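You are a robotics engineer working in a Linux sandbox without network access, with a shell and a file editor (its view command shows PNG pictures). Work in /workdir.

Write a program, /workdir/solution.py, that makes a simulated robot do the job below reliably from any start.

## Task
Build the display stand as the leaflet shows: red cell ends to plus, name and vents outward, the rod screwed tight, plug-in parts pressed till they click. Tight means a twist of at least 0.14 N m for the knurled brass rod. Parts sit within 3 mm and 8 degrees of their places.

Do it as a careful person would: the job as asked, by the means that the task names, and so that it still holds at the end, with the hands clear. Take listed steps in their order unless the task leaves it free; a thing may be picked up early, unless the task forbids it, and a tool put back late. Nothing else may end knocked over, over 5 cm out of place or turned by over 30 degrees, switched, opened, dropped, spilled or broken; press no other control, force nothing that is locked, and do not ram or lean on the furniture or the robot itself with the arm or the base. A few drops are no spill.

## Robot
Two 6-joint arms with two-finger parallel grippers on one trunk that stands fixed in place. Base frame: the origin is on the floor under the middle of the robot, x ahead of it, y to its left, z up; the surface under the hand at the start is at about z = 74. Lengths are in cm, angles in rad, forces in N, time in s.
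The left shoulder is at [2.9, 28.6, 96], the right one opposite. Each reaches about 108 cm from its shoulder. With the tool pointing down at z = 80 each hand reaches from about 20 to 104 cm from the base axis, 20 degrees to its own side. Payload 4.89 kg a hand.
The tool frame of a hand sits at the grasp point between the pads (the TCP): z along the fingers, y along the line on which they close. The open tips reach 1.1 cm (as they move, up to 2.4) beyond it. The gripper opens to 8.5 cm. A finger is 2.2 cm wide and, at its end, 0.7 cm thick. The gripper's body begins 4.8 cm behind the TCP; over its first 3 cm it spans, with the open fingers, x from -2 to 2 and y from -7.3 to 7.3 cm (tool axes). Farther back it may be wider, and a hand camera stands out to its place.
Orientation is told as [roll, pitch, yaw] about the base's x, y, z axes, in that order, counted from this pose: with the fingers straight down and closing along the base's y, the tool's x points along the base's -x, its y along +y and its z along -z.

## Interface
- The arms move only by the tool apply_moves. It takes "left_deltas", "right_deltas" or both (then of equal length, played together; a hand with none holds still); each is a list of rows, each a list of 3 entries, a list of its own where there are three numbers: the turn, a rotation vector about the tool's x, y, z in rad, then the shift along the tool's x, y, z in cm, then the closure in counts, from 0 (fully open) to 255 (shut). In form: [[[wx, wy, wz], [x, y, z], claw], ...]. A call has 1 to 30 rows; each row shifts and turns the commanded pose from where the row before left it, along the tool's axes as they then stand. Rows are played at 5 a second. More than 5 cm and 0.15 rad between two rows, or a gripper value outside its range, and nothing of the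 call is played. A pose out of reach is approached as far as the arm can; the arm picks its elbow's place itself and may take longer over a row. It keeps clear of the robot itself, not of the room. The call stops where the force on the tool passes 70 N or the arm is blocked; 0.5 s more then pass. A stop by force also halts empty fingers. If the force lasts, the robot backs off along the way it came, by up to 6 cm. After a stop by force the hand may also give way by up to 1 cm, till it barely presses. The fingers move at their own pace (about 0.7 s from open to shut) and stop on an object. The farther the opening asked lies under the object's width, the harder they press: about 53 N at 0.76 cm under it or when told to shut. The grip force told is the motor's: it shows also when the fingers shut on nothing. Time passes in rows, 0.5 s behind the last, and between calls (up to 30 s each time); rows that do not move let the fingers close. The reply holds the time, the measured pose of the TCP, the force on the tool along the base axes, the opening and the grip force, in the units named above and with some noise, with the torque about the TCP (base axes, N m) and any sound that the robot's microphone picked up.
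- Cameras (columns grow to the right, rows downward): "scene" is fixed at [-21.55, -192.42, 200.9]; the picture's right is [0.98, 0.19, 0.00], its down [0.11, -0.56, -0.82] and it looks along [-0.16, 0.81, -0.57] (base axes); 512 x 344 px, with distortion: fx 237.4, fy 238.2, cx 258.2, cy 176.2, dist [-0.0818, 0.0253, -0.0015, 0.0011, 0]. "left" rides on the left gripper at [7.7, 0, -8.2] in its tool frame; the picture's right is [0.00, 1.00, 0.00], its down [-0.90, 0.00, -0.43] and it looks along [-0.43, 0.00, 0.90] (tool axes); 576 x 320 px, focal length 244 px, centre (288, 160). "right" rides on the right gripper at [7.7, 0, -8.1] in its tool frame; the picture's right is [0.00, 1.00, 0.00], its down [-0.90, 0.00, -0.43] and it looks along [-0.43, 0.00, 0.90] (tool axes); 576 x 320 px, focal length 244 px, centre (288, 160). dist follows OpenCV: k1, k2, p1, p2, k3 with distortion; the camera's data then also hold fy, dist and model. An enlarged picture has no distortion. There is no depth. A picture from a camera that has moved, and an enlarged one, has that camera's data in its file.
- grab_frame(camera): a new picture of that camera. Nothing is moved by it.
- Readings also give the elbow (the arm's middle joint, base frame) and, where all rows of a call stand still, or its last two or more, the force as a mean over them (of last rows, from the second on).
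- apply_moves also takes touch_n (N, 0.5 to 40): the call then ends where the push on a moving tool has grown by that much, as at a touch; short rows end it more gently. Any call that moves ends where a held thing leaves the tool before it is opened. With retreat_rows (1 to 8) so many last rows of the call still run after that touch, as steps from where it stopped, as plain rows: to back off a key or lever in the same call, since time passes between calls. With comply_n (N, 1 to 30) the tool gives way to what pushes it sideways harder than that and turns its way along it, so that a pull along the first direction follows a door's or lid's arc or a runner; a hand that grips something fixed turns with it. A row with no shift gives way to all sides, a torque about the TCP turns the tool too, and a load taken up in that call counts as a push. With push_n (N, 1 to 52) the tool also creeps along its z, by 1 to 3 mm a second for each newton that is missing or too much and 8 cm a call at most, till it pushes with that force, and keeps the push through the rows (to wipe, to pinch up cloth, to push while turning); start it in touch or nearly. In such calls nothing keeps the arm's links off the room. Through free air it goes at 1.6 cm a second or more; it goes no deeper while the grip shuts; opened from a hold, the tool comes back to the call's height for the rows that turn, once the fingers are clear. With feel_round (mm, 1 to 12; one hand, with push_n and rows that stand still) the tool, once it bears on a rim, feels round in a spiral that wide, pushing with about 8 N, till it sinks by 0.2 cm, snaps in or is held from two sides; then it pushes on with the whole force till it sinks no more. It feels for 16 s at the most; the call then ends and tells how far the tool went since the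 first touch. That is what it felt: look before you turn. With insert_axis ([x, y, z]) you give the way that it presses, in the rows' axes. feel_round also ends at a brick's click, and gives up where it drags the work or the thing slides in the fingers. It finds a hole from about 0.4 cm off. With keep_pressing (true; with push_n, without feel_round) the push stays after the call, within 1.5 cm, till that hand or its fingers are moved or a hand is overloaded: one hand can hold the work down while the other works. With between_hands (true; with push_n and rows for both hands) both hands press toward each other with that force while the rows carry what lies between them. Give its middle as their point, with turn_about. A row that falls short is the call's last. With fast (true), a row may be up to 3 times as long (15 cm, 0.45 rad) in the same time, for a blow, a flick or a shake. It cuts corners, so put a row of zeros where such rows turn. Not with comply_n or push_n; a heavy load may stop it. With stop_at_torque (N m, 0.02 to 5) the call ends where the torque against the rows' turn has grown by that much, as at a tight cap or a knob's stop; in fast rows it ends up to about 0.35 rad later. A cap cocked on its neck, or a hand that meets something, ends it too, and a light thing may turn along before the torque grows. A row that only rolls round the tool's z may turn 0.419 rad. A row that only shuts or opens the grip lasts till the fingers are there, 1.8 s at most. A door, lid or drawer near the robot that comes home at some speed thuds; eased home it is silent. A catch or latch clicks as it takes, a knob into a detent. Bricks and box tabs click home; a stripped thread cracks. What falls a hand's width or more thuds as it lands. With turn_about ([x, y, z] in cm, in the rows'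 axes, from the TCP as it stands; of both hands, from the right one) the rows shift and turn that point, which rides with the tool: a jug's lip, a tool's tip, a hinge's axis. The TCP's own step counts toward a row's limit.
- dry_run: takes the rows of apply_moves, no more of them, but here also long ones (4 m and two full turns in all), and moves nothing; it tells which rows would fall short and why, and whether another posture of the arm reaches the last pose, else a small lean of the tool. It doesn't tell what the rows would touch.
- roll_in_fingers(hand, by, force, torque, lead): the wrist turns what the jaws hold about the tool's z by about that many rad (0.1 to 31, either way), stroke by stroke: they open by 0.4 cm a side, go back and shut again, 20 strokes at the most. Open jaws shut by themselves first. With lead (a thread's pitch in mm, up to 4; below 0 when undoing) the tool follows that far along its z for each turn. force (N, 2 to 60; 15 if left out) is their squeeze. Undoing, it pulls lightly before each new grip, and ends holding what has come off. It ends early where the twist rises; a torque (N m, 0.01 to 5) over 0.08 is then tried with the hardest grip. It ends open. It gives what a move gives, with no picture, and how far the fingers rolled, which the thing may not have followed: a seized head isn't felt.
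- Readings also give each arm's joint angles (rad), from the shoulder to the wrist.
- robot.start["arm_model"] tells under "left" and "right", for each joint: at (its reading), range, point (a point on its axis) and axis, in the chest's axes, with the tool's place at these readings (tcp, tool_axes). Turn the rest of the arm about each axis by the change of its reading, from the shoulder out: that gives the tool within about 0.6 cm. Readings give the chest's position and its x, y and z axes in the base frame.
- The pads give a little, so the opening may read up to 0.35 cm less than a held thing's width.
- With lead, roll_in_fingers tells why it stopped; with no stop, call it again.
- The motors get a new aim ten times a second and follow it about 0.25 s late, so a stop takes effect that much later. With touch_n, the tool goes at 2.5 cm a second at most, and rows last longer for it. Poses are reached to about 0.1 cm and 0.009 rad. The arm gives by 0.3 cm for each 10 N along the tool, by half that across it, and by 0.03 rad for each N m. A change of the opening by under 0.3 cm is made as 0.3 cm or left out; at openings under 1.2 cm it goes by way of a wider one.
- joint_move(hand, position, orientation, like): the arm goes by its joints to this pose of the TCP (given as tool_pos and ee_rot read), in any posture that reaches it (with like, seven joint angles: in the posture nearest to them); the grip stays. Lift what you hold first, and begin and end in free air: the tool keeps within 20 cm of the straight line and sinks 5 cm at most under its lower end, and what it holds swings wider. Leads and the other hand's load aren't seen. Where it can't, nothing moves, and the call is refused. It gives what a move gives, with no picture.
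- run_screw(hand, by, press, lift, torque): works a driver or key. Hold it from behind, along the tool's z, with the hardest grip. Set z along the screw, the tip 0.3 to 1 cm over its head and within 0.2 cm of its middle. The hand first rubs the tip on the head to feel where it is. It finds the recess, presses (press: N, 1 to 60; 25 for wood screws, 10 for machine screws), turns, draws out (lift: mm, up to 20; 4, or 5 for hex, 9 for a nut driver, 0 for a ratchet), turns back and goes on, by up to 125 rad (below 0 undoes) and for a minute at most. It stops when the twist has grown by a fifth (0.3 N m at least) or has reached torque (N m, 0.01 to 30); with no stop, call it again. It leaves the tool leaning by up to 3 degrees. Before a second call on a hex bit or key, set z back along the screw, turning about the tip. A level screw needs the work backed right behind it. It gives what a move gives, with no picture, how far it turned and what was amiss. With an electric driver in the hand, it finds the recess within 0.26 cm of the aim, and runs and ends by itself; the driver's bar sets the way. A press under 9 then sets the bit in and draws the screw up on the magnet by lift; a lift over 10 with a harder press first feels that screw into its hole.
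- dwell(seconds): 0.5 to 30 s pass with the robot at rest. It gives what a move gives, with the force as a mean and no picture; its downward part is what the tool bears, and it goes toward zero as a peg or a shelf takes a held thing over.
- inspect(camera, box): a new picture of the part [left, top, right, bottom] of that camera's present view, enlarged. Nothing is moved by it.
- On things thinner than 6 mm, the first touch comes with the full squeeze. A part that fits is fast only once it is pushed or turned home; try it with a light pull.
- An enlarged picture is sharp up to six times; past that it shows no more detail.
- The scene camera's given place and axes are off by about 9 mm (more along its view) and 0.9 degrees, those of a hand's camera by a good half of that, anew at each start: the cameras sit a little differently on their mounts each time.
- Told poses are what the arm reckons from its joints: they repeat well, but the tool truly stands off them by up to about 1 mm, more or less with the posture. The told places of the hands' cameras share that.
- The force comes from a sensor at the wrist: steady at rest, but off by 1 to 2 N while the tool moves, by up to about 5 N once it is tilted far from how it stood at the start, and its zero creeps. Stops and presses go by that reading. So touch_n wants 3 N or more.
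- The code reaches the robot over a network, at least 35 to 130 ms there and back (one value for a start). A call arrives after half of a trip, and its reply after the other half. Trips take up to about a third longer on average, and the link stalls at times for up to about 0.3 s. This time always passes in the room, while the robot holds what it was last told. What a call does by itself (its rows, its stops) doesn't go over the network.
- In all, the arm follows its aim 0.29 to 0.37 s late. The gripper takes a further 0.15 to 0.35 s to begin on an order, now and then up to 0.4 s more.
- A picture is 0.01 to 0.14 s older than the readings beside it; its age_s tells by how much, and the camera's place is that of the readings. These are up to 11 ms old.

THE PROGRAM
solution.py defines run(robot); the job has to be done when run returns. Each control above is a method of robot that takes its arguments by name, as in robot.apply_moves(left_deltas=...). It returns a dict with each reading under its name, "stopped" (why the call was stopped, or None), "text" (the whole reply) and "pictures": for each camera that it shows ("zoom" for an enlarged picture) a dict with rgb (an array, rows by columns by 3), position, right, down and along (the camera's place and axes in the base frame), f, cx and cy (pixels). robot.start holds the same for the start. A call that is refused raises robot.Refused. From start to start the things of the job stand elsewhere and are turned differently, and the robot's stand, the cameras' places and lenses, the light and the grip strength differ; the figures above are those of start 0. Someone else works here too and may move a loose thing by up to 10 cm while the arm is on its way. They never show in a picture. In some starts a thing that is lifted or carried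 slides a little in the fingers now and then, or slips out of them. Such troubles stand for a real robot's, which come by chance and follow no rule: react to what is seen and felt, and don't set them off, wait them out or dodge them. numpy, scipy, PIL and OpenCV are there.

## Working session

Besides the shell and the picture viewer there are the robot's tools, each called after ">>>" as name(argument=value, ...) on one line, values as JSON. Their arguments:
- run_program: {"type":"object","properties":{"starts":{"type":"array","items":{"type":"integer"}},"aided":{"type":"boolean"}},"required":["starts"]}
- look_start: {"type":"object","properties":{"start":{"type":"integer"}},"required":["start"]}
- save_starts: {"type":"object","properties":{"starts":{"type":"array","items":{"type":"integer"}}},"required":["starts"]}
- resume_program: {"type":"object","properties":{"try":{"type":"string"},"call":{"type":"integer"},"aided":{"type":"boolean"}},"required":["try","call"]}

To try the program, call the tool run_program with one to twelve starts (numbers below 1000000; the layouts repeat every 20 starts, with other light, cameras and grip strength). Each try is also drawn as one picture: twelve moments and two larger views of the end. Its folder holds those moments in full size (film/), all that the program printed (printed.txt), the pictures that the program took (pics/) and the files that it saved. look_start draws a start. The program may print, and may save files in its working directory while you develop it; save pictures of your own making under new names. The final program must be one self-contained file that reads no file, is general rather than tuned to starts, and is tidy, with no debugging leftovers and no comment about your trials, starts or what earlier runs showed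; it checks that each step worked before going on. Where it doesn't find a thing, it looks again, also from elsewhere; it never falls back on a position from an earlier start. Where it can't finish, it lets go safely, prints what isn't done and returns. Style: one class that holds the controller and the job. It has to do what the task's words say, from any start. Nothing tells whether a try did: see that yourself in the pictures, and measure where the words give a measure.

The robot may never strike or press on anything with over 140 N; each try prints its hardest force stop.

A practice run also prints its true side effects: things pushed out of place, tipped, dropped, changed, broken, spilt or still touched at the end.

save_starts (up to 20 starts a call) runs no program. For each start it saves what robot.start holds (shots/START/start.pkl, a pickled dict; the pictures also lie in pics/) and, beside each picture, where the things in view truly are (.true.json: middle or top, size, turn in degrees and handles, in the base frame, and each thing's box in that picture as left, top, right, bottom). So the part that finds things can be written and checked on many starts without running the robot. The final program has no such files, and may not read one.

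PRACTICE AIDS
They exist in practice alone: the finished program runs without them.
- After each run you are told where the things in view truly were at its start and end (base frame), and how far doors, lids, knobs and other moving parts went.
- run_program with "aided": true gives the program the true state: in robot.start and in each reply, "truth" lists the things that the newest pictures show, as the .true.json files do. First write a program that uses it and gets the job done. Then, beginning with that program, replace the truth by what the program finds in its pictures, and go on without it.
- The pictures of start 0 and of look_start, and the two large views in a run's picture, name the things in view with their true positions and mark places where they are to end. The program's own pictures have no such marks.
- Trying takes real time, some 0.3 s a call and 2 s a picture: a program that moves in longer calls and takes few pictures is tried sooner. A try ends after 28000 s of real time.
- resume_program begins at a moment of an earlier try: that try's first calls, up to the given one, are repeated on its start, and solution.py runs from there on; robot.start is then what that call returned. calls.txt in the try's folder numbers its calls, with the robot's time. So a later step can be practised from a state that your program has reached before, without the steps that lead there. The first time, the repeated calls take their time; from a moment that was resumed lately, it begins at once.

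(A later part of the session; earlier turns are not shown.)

View /workdir/runs/003_start0/film.png

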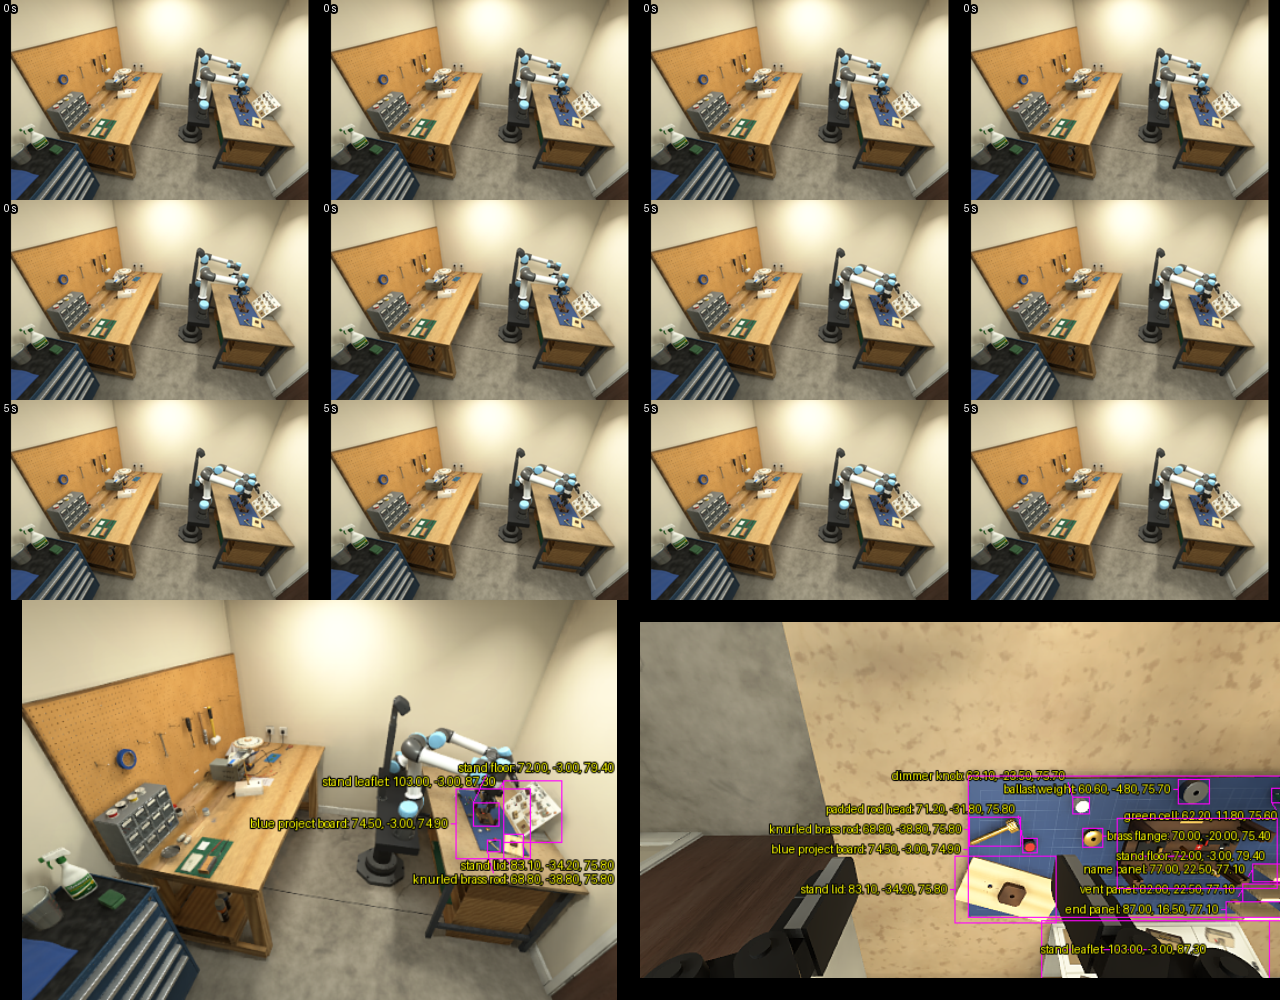

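```bash
cd /workdir; python3 -c "
from PIL import Image
a=Image.open('runs/003_start0/pics/003_left.png').rotate(180).resize((1152,640),Image.LANCZOS)
b=Image.open('runs/003_start0/pics/004_zoom.png').rotate(180).resize((1152,640),Image.LANCZOS)
c=Image.new('RGB',(1152,1280));c.paste(a,(0,0));c.paste(b,(0,640));c.save('pics/v.png')"
```

```text
(no output)
```

View /workdir/pics/v.png

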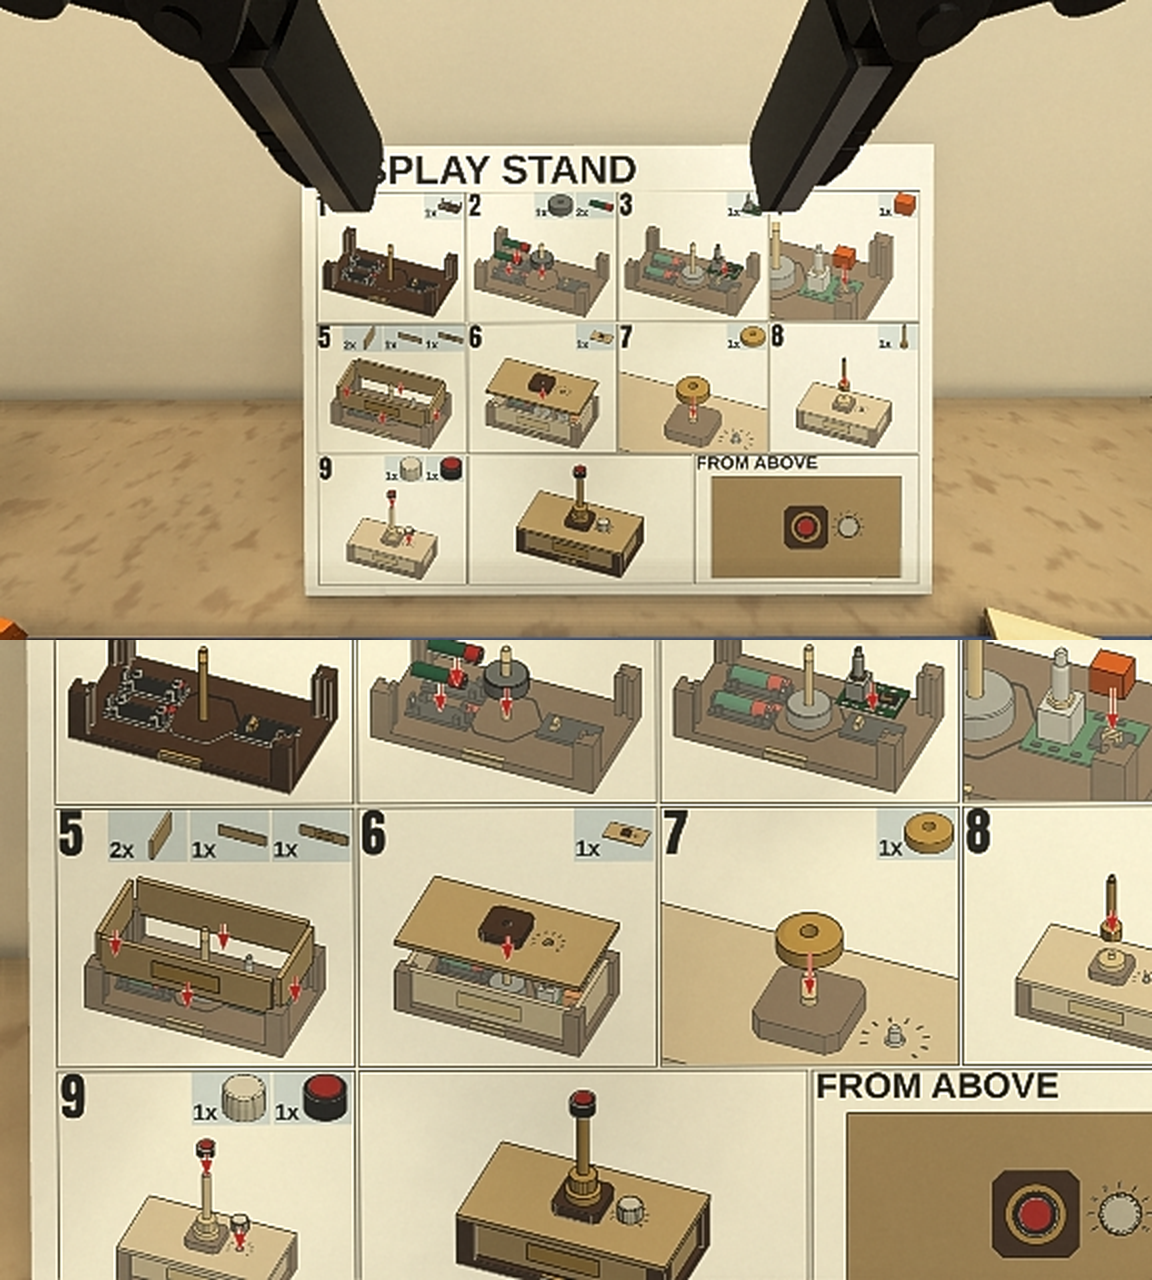

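```bash
cd /workdir; cat > explib.py <<'E'
import numpy as np, time, pickle
from scipy.spatial.transform import Rotation as Rot
from PIL import Image
R0=np.diag([-1.,1,-1])
def ori(roll,pitch,yaw): return Rot.from_euler('xyz',[roll,pitch,yaw]).as_matrix()@R0
class X:
    def __init__(s,robot):
        s.robot=robot; s.r=robot.start; s.claw={'left':0,'right':0}; s.shots={}
    def pose(s,h):
        return np.array(s.r[h+'_tool_pos'],float), Rot.from_euler('xyz',s.r[h+'_ee_rot']).as_matrix()@R0
    def go(s,h,p,R=None,claw=None,step=4,**kw):
        p=np.array(p,float)
        p0,Ra=s.pose(h)
        if R is None: R=Ra
        if claw is not None: s.claw[h]=claw
        w=Rot.from_matrix(Ra.T@R).as_rotvec()
        n=int(max(np.ceil(np.linalg.norm(p-p0)/step),np.ceil(np.linalg.norm(w)/0.13),1))
        rows=[];Rc=Ra
        for i in range(n):
            rows.append([list(w/n),list(Rc.T@(p-p0)/n),s.claw[h]])
            Rc=Rc@Rot.from_rotvec(w/n).as_matrix()
        for i in range(0,n,30):
            r=s.robot.apply_moves(**{h+'_deltas':rows[i:i+30]},**kw)
        s.r=r
        print('go',h,p.round(2),r[h+'_tool_pos'],r[h+'_ee_rot'],r[h+'_force'],r[h+'_width'],r['stopped'])
        return r
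    def shot(s,h,name,box=None):
        if box is None: r=s.robot.grab_frame(camera=h); p=r['pictures'][h]
        else: r=s.robot.inspect(camera=h,box=[float(b) for b in box]); p=r['pictures']['zoom']
        Image.fromarray(p['rgb']).save(name+'.png')
        s.shots[name]=p
        pickle.dump(s.shots,open('shots.pkl','wb'))
        return p
    def zoom(s,h,name,P,k=3):
        p,R=s.pose(h)
        c=p+R@np.array([7.7,0,-8.15])
        d=R.T@(np.array(P)-c)
        z=d@[-.43,0,.903]
        u=288+244*d[1]/z; v=160+244*(d@[-.903,0,-.43])/z
        w,hh=288/k,160/k
        u=np.clip(u,w,576-w);v=np.clip(v,hh,320-hh)
        return s.shot(h,name,[u-w,v-hh,u+w,v+hh])
    def view(s,h,P,dist,yaw=0,tilt=0):
        # camera looks at P; tilt=0: camera looks straight down
        R=ori(0,0.4445-tilt,yaw)
        al=R@np.array([-.43,0,.903])
        c=np.array(P)-al*dist
        return s.go(h,c-R@np.array([7.7,0,-8.15]),R)
E
cat > main1.py <<'E'
def run(robot):
    x=X(robot)
    x.go('right',[50,-45,110.],ori(0,0,0))
    x.go('left',[85,0,105.],ori(0,-0.6,0))
    # leaflet panels (pixel boxes in the rotated 2x picture)
    k=0
    for (a,b,c,d) in [(315,190,468,322),(468,190,618,322),(618,190,770,322),(770,190,920,322),(315,322,468,453),(468,322,618,453),(618,322,770,453),(770,322,920,453),(315,453,468,585),(468,453,695,585),(695,453,920,585)]:
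        k+=1
        x.shot('left',f'leaf{k}',[576-c/2,320-d/2,576-a/2,320-b/2])
    x.go('left',[70,0,105.],ori(0,0,0))
    F=np.array([72,-3,76.])
    x.view('left',F,22); x.shot('left','floor_top')
    x.zoom('left','floor_top_a',F+[0,6,0],2.5); x.zoom('left','floor_top_b',F+[0,-6,0],2.5)
    x.view('left',F,24,0,0.7); x.shot('left','floor_obl')
    x.zoom('left','floor_obl_a',F+[0,6,0],2.5); x.zoom('left','floor_obl_b',F+[0,-6,0],2.5)
    x.view('left',F,24,-1.57,0.7); x.shot('left','floor_side')
    x.zoom('left','floor_side_a',F+[0,6,0],2.5); x.zoom('left','floor_side_b',F+[0,-6,0],2.5)
    for n,P in [('cell',[62.2,11.8,75.6]),('cell2',[66.9,21,75.6]),('dimmer',[56.2,22.3,75.5]),('relay',[89.9,34.7,75.7]),('weight',[60.6,-4.8,75.7]),('panels',[82,22.5,77])]:
        x.view('left',P,22,0,0.4445); x.zoom('left',n+'_a',P,4 if n!='panels' else 1.5)
        x.view('left',P,24,-1.2,0.7); x.zoom('left',n+'_b',P,4 if n!='panels' else 1.5)
    x.go('left',[55,35,105.],ori(0,0,0))
    for n,P in [('flange',[70,-20,75.4]),('knob',[63.1,-23.5,75.7]),('head',[71.2,-31.8,75.8]),('rod',[68.8,-38.8,75.8]),('lid',[83.1,-34.2,75.8])]:
        x.view('right',P,22,0,0.4445); x.zoom('right',n+'_a',P,4 if n not in('lid','rod') else 2)
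        x.view('right',P,24,1.2,0.8); x.zoom('right',n+'_b',P,4 if n not in('lid','rod') else 2)
E
cat explib.py main1.py > solution.py
cat > mont.py <<'E'
import sys
from PIL import Image, ImageDraw
def mont(files,cols=2,out='/workdir/pics/v.png',rot=True,scale=1.0):
    ims=[Image.open(f).convert('RGB') for f in files]
    if rot: ims=[i.rotate(180) for i in ims]
    if scale!=1: ims=[i.resize((int(i.width*scale),int(i.height*scale)),Image.LANCZOS) for i in ims]
    w=max(i.width for i in ims);h=max(i.height for i in ims)
    rows=(len(ims)+cols-1)//cols
    c=Image.new('RGB',(w*cols,h*rows))
    d=ImageDraw.Draw(c)
    for k,(i,f) in enumerate(zip(ims,files)):
        c.paste(i,(k%cols*w,k//cols*h)); d.text((k%cols*w+3,k//cols*h+3),'/'.join(f.split('/')[-2:]),fill=(255,255,0))
    c.save(out)
if __name__=='__main__':
    a=sys.argv[1:]
    o={}
    while a[0].startswith('-'):
        if a[0]=='-c': o['cols']=int(a[1]);a=a[2:]
        elif a[0]=='-s': o['scale']=float(a[1]);a=a[2:]
        elif a[0]=='-o': o['out']=a[1];a=a[2:]
        elif a[0]=='-n': o['rot']=False;a=a[1:]
    mont(a,**o)
E
```

```text
(no output)
```

>>> run_program(starts=[0])

```text
start 0: the program ran to its end; ended at 84 s after 71 calls; force stops 0; side effects: none; picture: runs/004_start0/film.png
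truly, at the start (base frame, cm): ballast weight middle [60.6, -4.8, 75.7], turned -97.0 degrees; name panel middle [77.0, 22.5, 77.1], turned -90.0 degrees; vent panel middle [82.0, 22.5, 77.1], turned -90.0 degrees; end panel middle [87.0, 28.0, 77.1], turned -90.0 degrees; end panel middle [87.0, 16.5, 77.1], turned -90.0 degrees; stand lid middle [83.1, -34.2, 75.8], turned -110.0 degrees; brass flange middle [70.0, -20.0, 75.4], turned -90.0 degrees; green cell middle [62.2, 11.8, 75.6], turned 53.0 degrees; green cell middle [66.9, 21.0, 75.6], turned -90.0 degrees; dimmer board middle [56.2, 22.3, 75.5], turned -68.0 degrees; orange relay middle [89.9, 34.7, 75.7], turned -15.0 degrees; knurled brass rod middle [68.8, -38.8, 75.8], turned 4.0 degrees; padded rod head middle [71.2, -31.8, 75.8], turned -154.0 degrees; dimmer knob middle [63.1, -23.5, 75.7], turned 113.0 degrees; stand floor middle [72.0, -3.0, 79.4], turned -90.0 degrees
truly, at the end (base frame, cm): ballast weight middle [60.6, -4.8, 75.7], turned -97.0 degrees; name panel middle [77.0, 22.5, 77.1], turned -90.0 degrees; vent panel middle [82.0, 22.5, 77.1], turned -90.0 degrees; end panel middle [87.0, 28.0, 77.1], turned -90.0 degrees; end panel middle [87.0, 16.5, 77.1], turned -90.0 degrees; stand lid middle [83.1, -34.2, 75.8], turned -110.0 degrees; brass flange middle [70.0, -20.0, 75.4], turned -90.0 degrees; green cell middle [62.2, 11.8, 75.6], turned 53.0 degrees; dimmer board middle [56.2, 22.3, 75.5], turned -68.0 degrees; knurled brass rod middle [68.8, -38.8, 75.8], turned 4.0 degrees; padded rod head middle [71.2, -31.8, 75.8], turned -154.0 degrees; dimmer knob middle [63.1, -23.5, 75.7], turned 113.0 degrees; stand floor middle [72.0, -3.0, 79.4], turned -90.0 degrees;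 blue project board middle [74.5, -3.0, 74.9], turned -90.0 degrees; stand leaflet middle [103.0, -3.0, 87.3], turned -90.0 degrees
88.42] [66.02, -3.05, 88.5] [-0.002, -0.257, -0.002] [0.5, 0.5, -0.3] 8.53 None
go left [72.    2.95 88.42] [71.97, 3.01, 88.37] [0.002, -0.253, -1.567] [0.1, 0.7, 0.5] 8.53 None
go left [60.44 11.8  87.32] [60.41, 11.75, 87.4] [-0.002, 0.004, 0.002] [-0.3, 0.0, 0.1] 8.53 None
go left [60.04 17.35 88.02] [60.02, 17.26, 88.01] [0.0, -0.255, -1.197] [0.0, 0.4, 0.5] 8.53 None
go left [65.14 21.   87.32] [65.15, 21.01, 87.25] [0.0, 0.002, 0.0] [-0.4, -0.5, -0.1] 8.53 None
go left [64.74 26.55 88.02] [64.75, 26.64, 88.1] [0.009, -0.258, -1.203] [0.2, 0.1, 0.5] 8.53 None
go left [54.44 22.3  87.22] [54.4, 22.25, 87.29] [0.0, 0.005, 0.002] [0.4, 0.2, 0.3] 8.53 None
go left [54.04 27.85 87.92] [54.1, 27.84, 87.92] [0.002, -0.255, -1.204] [0.1, 0.4, 0.4] 8.53 None
go left [88.14 34.7  87.42] [88.08, 34.74, 87.26] [-0.005, 0.009, 0.006] [-0.2, -0.3, 0.3] 8.53 None
go left [87.74 40.25 88.12] [87.8, 40.28, 88.15] [0.01, -0.255, -1.206] [0.1, 0.5, 0.5] 8.53 None
go left [58.84 -4.8  87.42] [58.73, -4.83, 87.48] [0.007, 0.0, 0.0] [0.1, 0.0, -0.2] 8.53 None
go left [58.44  0.75 88.12] [58.49, 0.77, 88.1] [-0.002, -0.258, -1.202] [0.0, 0.4, 0.3] 8.53 None
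go left [80.24 22.5  88.72] [80.19, 22.61, 88.56] [-0.003, 0.003, 0.003] [-0.4, -0.1, -0.1] 8.53 None
go left [79.84 28.05 89.42] [79.86, 27.98, 89.48] [0.0, -0.258, -1.201] [-0.1, 0.2, 0.3] 8.53 None
go left [ 55.  35. 105.] [54.96, 35.02, 104.96] [0.002, 0.0, 0.0] [-0.5, -0.2, -0.2] 8.53 None
go right [ 68.24 -20.    87.12] [68.25, -19.96, 87.03] [-0.002, 0.003, 0.0] [0.2, 0.0, -0.3] 8.53 None
go right [ 67.4  -26.68  87.16] [67.38, -26.74, 87.17] [-0.009, -0.36, 1.204] [-0.2, 0.2, 0.2] 8.53 None
go right [ 61.34 -23.5   87.42] [61.34, -23.49, 87.48] [0.0, 0.005, -0.002] [0.4, 0.4, -0.7] 8.53 None
go right [ 60.5  -30.18  87.46] [60.56, -30.16, 87.5] [0.002, -0.36, 1.199] [-0.2, 0.1, 0.2] 8.53 None
go right [ 69.44 -31.8   87.52] [69.38, -31.79, 87.41] [-0.004, 0.002, 0.0] [-0.4, 0.6, -0.5] 8.53 None
go right [ 68.6  -38.48  87.56] [68.71, -38.47, 87.57] [-0.002, -0.356, 1.204] [0.0, 0.1, 0.3] 8.53 None
go right [ 67.04 -38.8   87.52] [67.0, -38.78, 87.54] [-0.004, -0.005, -0.005] [0.2, 0.2, -0.7] 8.53 None
go right [ 66.2  -45.48  87.56] [66.23, -45.5, 87.64] [0.002, -0.361, 1.203] [-0.4, 0.3, 0.0] 8.53 None
go right [ 81.34 -34.2   87.52] [81.29, -34.17, 87.36] [-0.007, 0.009, -0.003] [0.0, 0.1, -0.9] 8.53 None
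go right [ 80.5  -40.88  87.56] [80.51, -40.97, 87.52] [-0.005, -0.365, 1.202] [0.0, -0.1, 0.0] 8.53 None
```

```bash
cd /workdir; ls runs/004_start0; python3 mont.py -c 3 runs/004_start0/leaf{1,2,3,4,5,6}.png;  python3 mont.py -c 3 -o pics/v2.png runs/004_start0/leaf{7,8,9,10,11}.png
```

```text
calls.txt
cell2_a.png
cell2_b.png
cell_a.png
cell_b.png
dimmer_a.png
dimmer_b.png
film
film.png
flange_a.png
flange_b.png
floor_obl.png
floor_obl_a.png
floor_obl_b.png
floor_side.png
floor_side_a.png
floor_side_b.png
floor_top.png
floor_top_a.png
floor_top_b.png
head_a.png
head_b.png
knob_a.png
knob_b.png
leaf1.png
leaf10.png
leaf11.png
leaf2.png
leaf3.png
leaf4.png
leaf5.png
leaf6.png
leaf7.png
leaf8.png
leaf9.png
lid_a.png
lid_b.png
panels_a.png
panels_b.png
pics
printed.txt
relay_a.png
relay_b.png
rod_a.png
rod_b.png
shots.pkl
solution.py
weight_a.png
weight_b.png
```

View /workdir/pics/v.png

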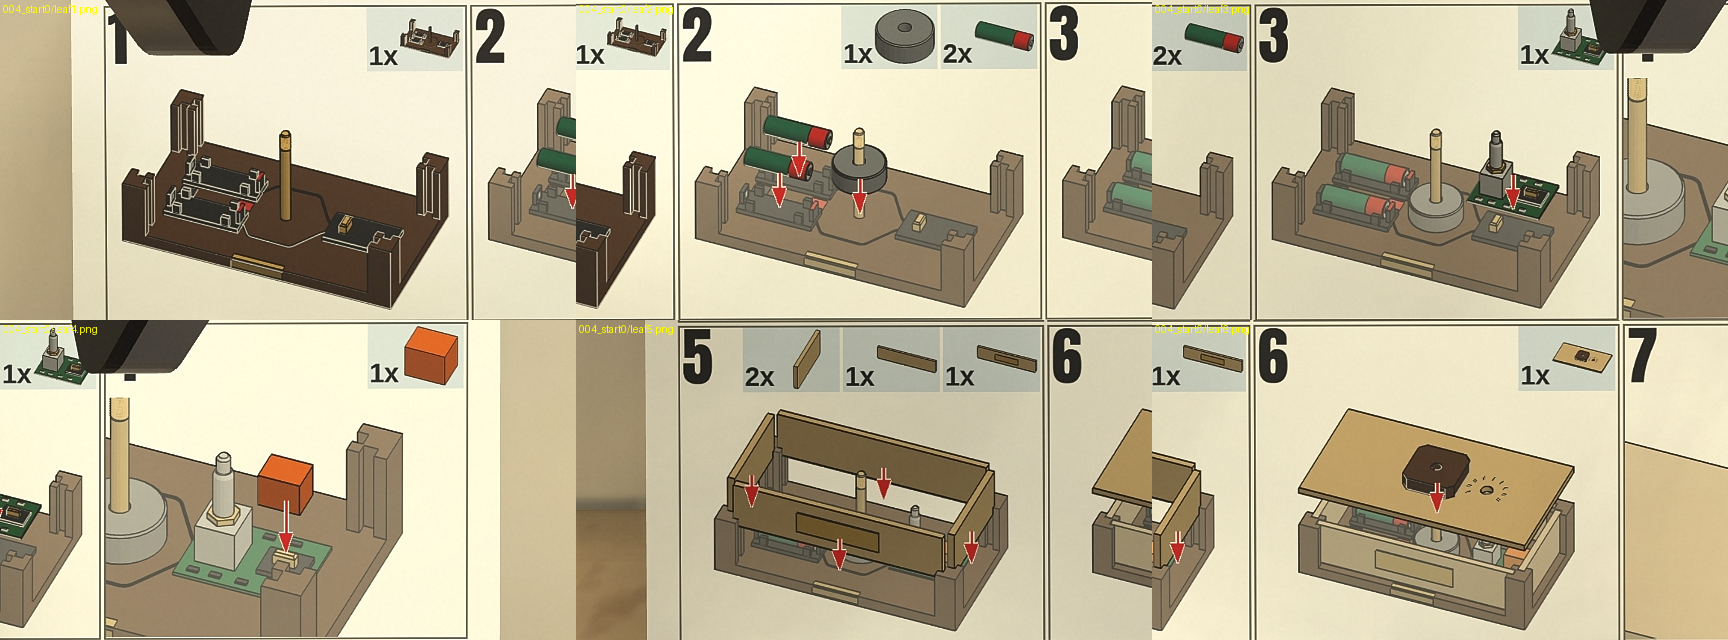

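View /workdir/pics/v2.png

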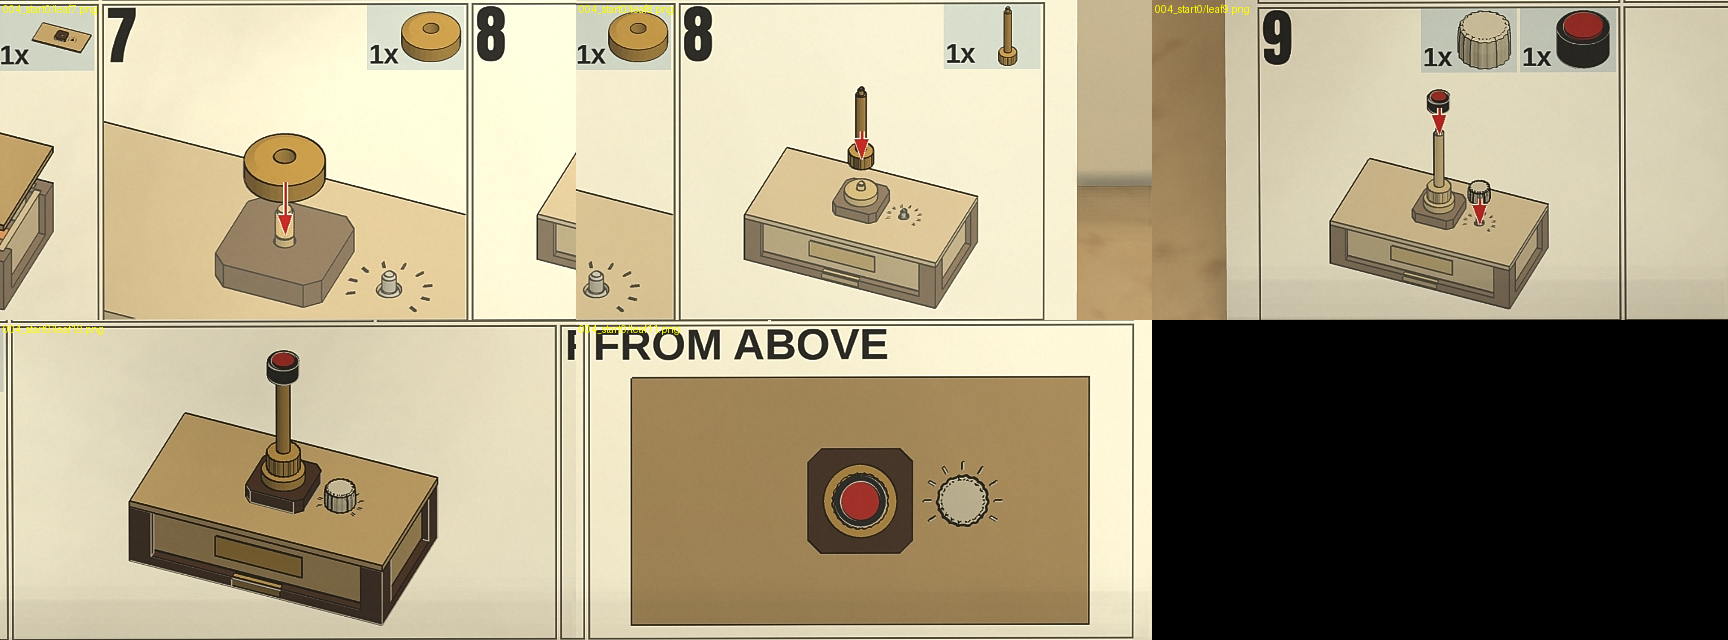

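```bash
cd /workdir; python3 mont.py -c 3 runs/004_start0/floor_{top,top_a,top_b,obl,obl_a,obl_b,side,side_a,side_b}.png;  python3 mont.py -c 3 -o pics/v2.png runs/004_start0/{cell_a,cell_b,cell2_a,cell2_b,dimmer_a,dimmer_b,relay_a,relay_b,weight_b}.png; python3 mont.py -c 3 -o pics/v3.png runs/004_start0/{panels_a,panels_b,flange_b,knob_a,knob_b,head_b,rod_a,rod_b,lid_a}.png
```

```text
(no output)
```

View /workdir/pics/v.png

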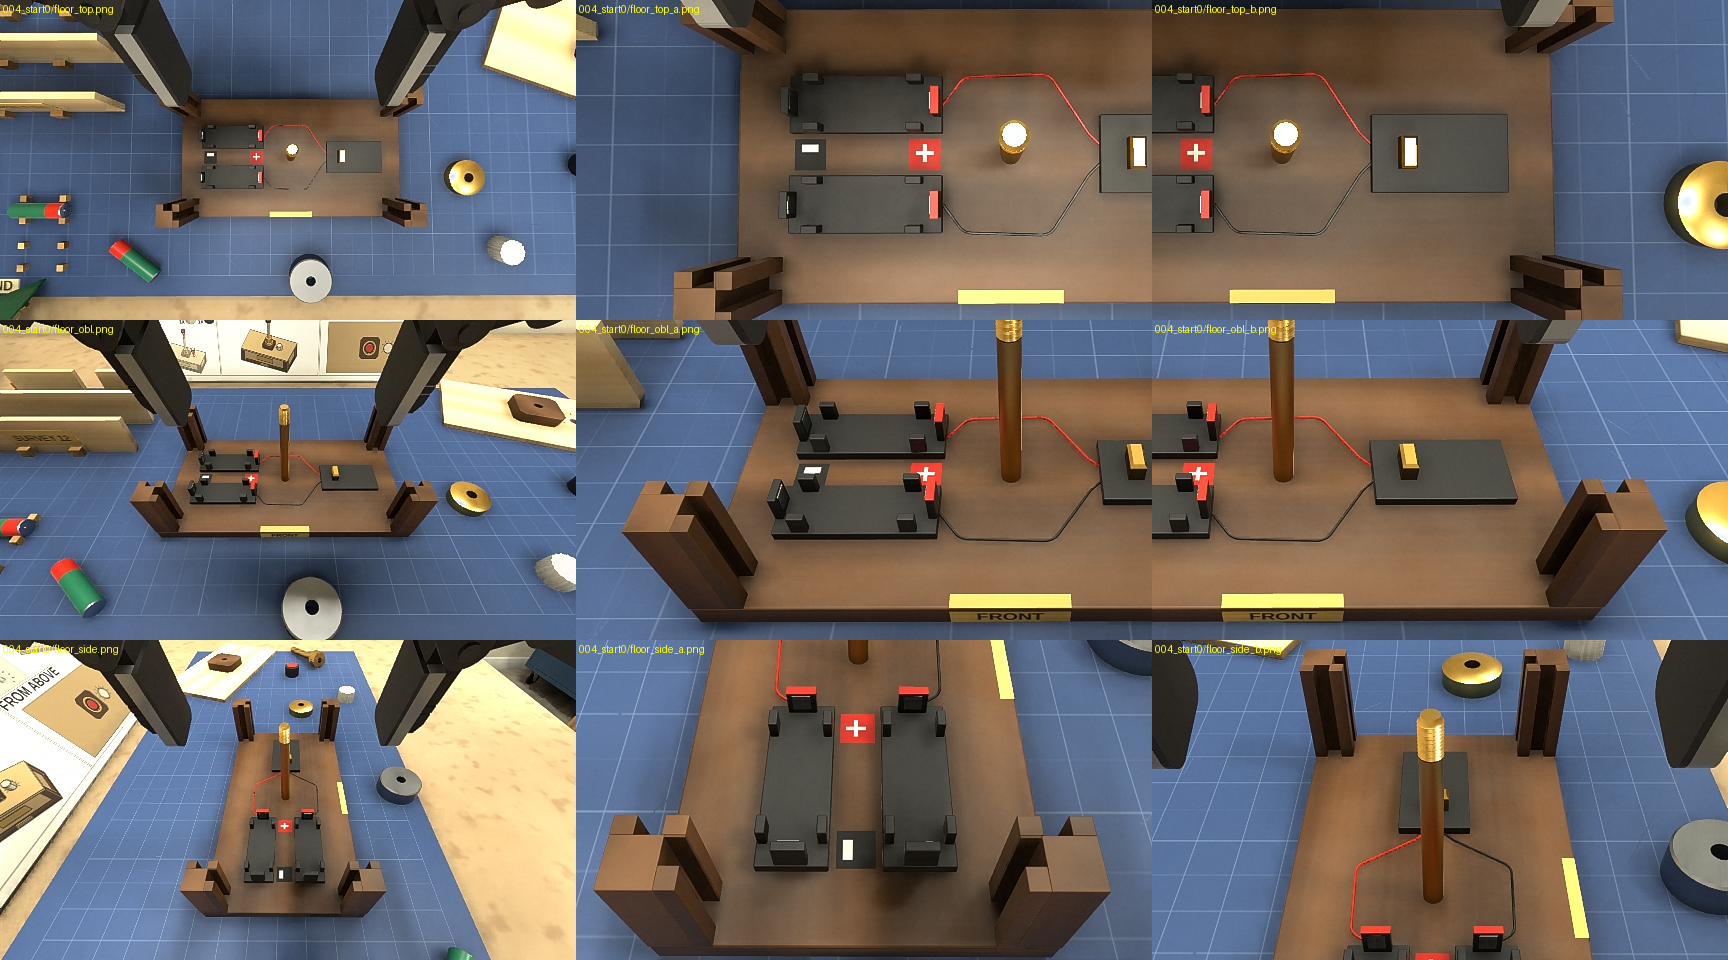

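View /workdir/pics/v2.png

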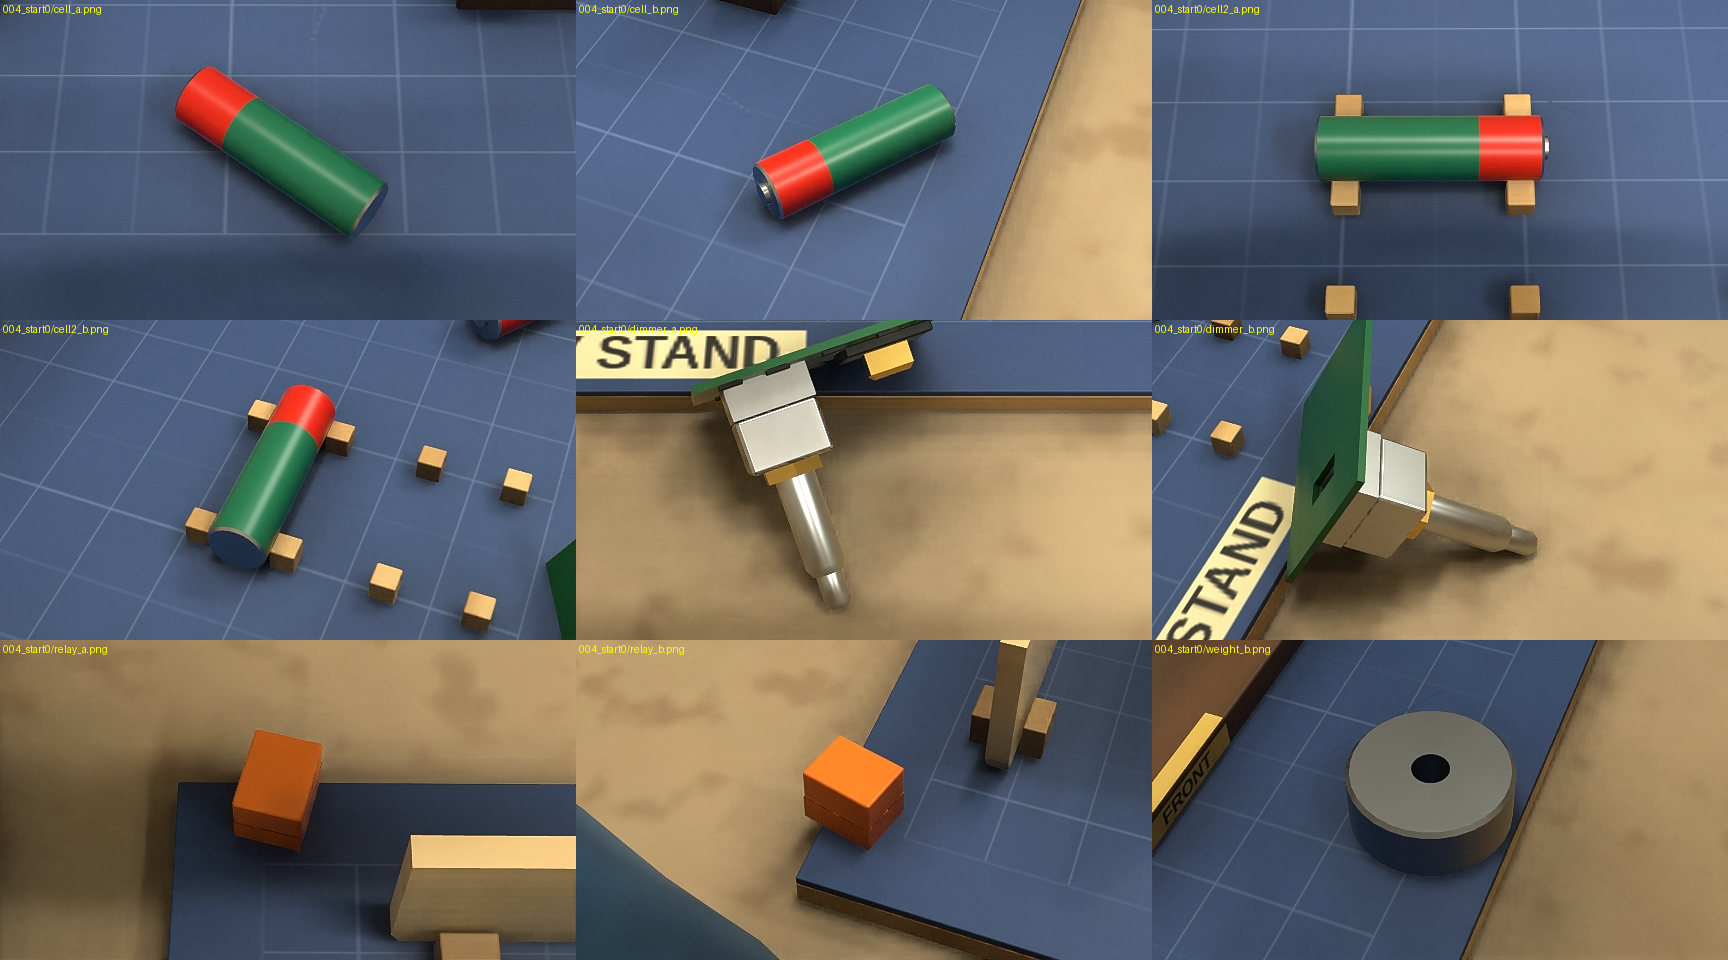

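View /workdir/pics/v3.png

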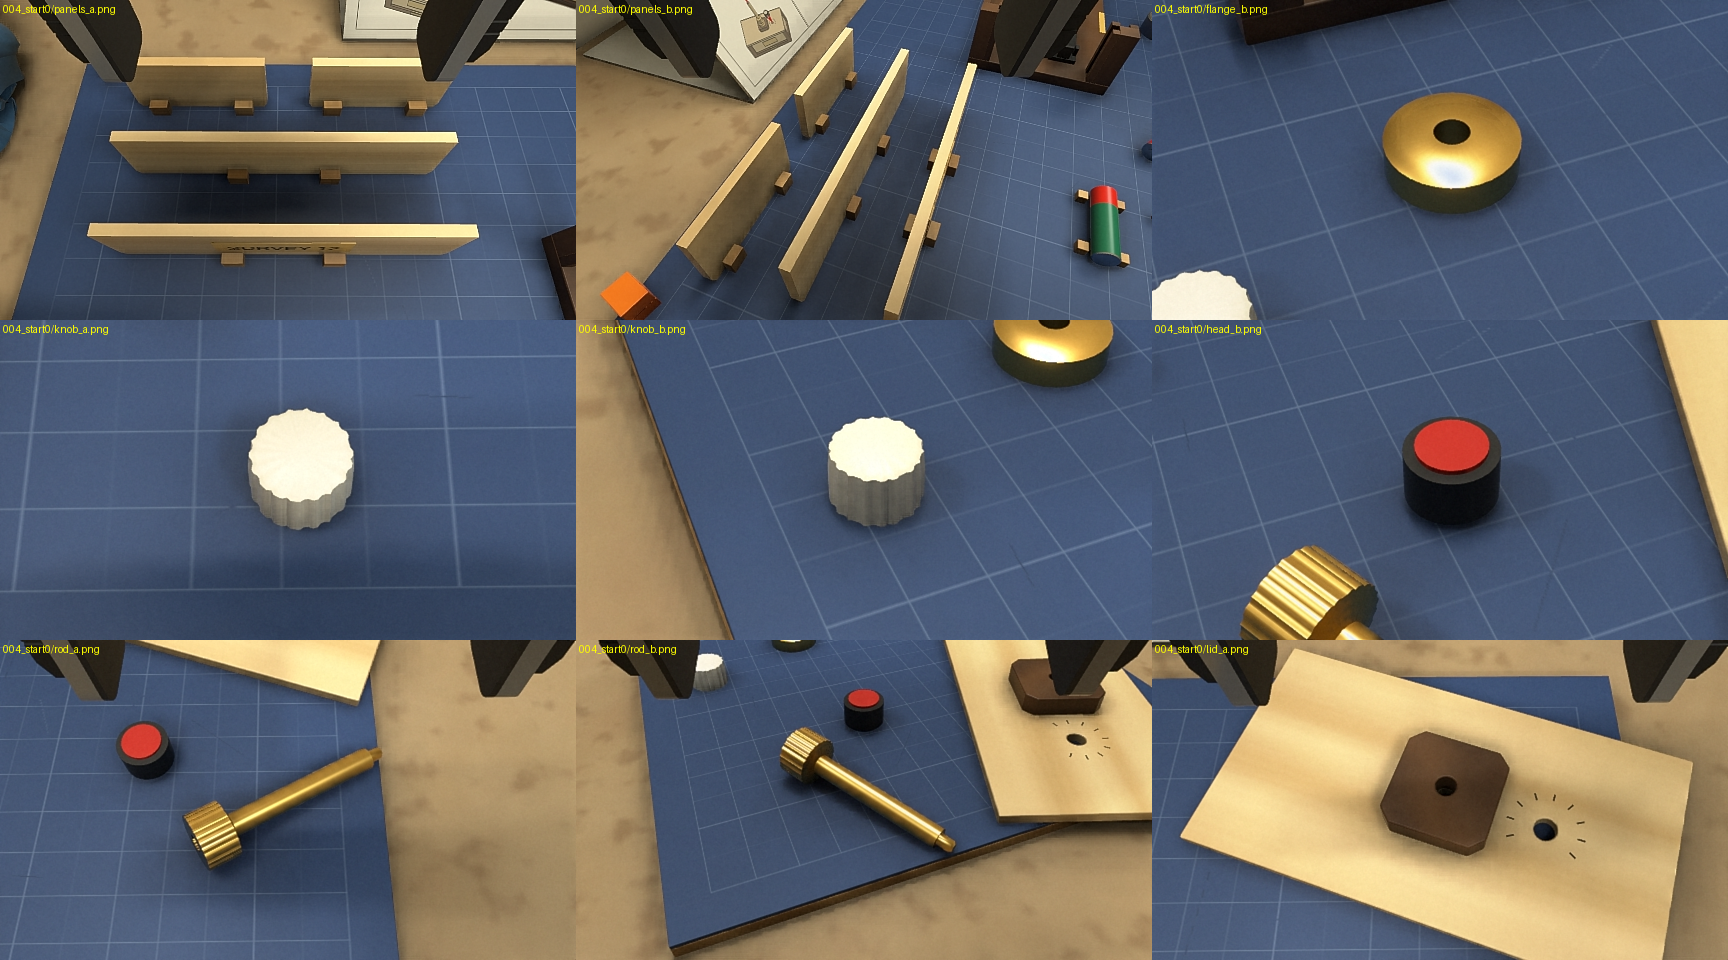

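```bash
cd /workdir; python3 mont.py -c 4 -s 0.85 $(for s in 0 1 2 3 4 5 6 7 8 9; do echo shots/$s/pics/000_left.png shots/$s/pics/000_right.png; done);  python3 mont.py -c 4 -s 0.85 -o pics/v2.png $(for s in 10 11 12 13 14 15 16 17 18 19; do echo shots/$s/pics/000_left.png shots/$s/pics/000_right.png; done); python3 - <<'E'
import pickle
for s in range(20):
    d=pickle.load(open(f'shots/{s}/start.pkl','rb'))
    print(s,d['left_tool_pos'],d['right_tool_pos'],d['left_ee_rot'],d['chest position'],d['pictures']['left']['f'],d['pictures']['right']['f'],d['pictures']['scene']['position'], [k for k in d['pictures']['left'] if k not in ('rgb','position','right','down','along','f','cx','cy','age_s')], list(d['pictures']))
E
```

```text
0 [53.31, 17.35, 109.08] [50.4, -24.6, 108.54] [0.0, 0.0, 0.0] [0.01, -0.0, 96.01] 244.1 244.1 [ -21.55 -192.42  200.9 ] [] ['scene', 'right', 'left']
1 [60.13, 25.85, 104.23] [63.71, -30.94, 105.63] [0.0, 0.002, 0.002] [-0.01, 0.01, 95.98] 244.1 244.1 [4.0000e-02 2.6000e-01 1.4939e+02] [] ['scene', 'right', 'left']
2 [61.36, 25.58, 99.75] [57.08, -20.01, 108.78] [-0.002, 0.0, 0.0] [0.01, 0.0, 96.0] 244.1 244.1 [ -72.06 -205.39  160.2 ] [] ['scene', 'right', 'left']
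3 [52.74, 19.06, 106.36] [61.0, -29.06, 105.61] [-0.002, -0.002, 0.0] [-0.01, 0.0, 96.01] 244.1 244.1 [ -14.2  -181.8   198.89] [] ['scene', 'right', 'left']
4 [68.21, 23.31, 101.69] [65.55, -33.31, 101.94] [0.0, 0.0, 0.002] [-0.0, 0.01, 96.0] 244.1 244.1 [ -98.04 -206.44  152.09] [] ['scene', 'right', 'left']
5 [50.04, 25.28, 108.26] [66.89, -23.9, 105.06] [0.0, 0.0, 0.0] [0.01, -0.0, 96.0] 244.1 244.1 [ -0.27   0.48 149.01] [] ['scene', 'right', 'left']
6 [52.96, 27.4, 105.05] [63.09, -25.79, 101.13] [0.0, 0.0, 0.0] [0.01, -0.0, 96.0] 244.1 244.1 [-125.35 -149.    201.6 ] [] ['scene', 'right', 'left']
7 [59.74, 48.04, 109.74] [55.6, -7.07, 108.63] [0.0, 0.0, -0.002] [0.0, 0.0, 96.01] 244.1 244.1 [-111.41 -162.43  197.28] [] ['scene', 'right', 'left']
8 [52.28, 20.23, 105.5] [49.49, -26.3, 108.34] [0.0, 0.0, 0.001] [0.02, 0.02, 96.0] 244.1 244.1 [-113.01 -173.69  183.59] [] ['scene', 'right', 'left']
9 [66.79, 27.73, 106.19] [52.1, -20.6, 101.53] [-0.003, 0.0, 0.0] [-0.0, 0.01, 96.0] 244.1 244.1 [  -4.1  -187.05  206.81] [] ['scene', 'right', 'left']
10 [60.37, 20.73, 102.46] [50.27, -24.66, 107.41] [0.004, -0.002, -0.007] [-0.0, 0.0, 96.0] 244.1 244.1 [ -71.86 -195.16  182.52] [] ['scene', 'right', 'left']
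11 [56.99, 23.6, 103.21] [61.04, -35.24, 106.48] [0.0, 0.0, 0.002] [0.01, 0.01, 96.0] 244.1 244.1 [ -17.08 -189.15  197.18] [] ['scene', 'right', 'left']
12 [68.48, 36.25, 102.03] [52.38, -20.02, 104.66] [0.0, 0.002, 0.0] [-0.0, 0.01, 96.0] 244.1 244.1 [ -70.05 -188.23  191.34] [] ['scene', 'right', 'left']
13 [52.02, 37.9, 106.62] [60.18, -16.76, 109.9] [0.0, 0.0, 0.0] [-0.02, 0.01, 96.0] 244.1 244.1 [ -31.26 -176.87  207.94] [] ['scene', 'right', 'left']
14 [67.41, 30.32, 108.32] [53.38, -17.06, 107.09] [0.0, 0.0, 0.0] [-0.0, -0.0, 95.99] 244.1 244.1 [ -89.49 -173.57  206.35] [] ['scene', 'right', 'left']
15 [56.92, 18.1, 105.97] [59.29, -36.22, 103.76] [0.0, 0.0, 0.002] [-0.01, -0.01, 96.01] 244.1 244.1 [ -45.87 -204.09  184.58] [] ['scene', 'right', 'left']
16 [58.68, 32.4, 101.86] [67.86, -21.83, 102.03] [-0.002, 0.0, -0.002] [0.0, -0.01, 95.99] 244.1 244.1 [ -71.35 -190.31  190.7 ] [] ['scene', 'right', 'left']
17 [67.42, 28.76, 105.35] [68.37, -35.59, 103.32] [0.0, 0.0, 0.0] [-0.01, 0.01, 96.0] 244.1 244.1 [ -19.26 -197.45  181.94] [] ['scene', 'right', 'left']
18 [64.23, 33.5, 109.91] [54.62, -12.29, 104.56] [0.0, 0.0, 0.0] [0.0, -0.01, 96.0] 244.1 244.1 [ -23.19 -174.79  206.51] [] ['scene', 'right', 'left']
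19 [54.47, 13.23, 109.22] [60.7, -42.67, 99.29] [0.0, 0.0, 0.0] [-0.0, 0.02, 96.01] 244.1 244.1 [-131.58 -192.01  151.21] [] ['scene', 'right', 'left']
```

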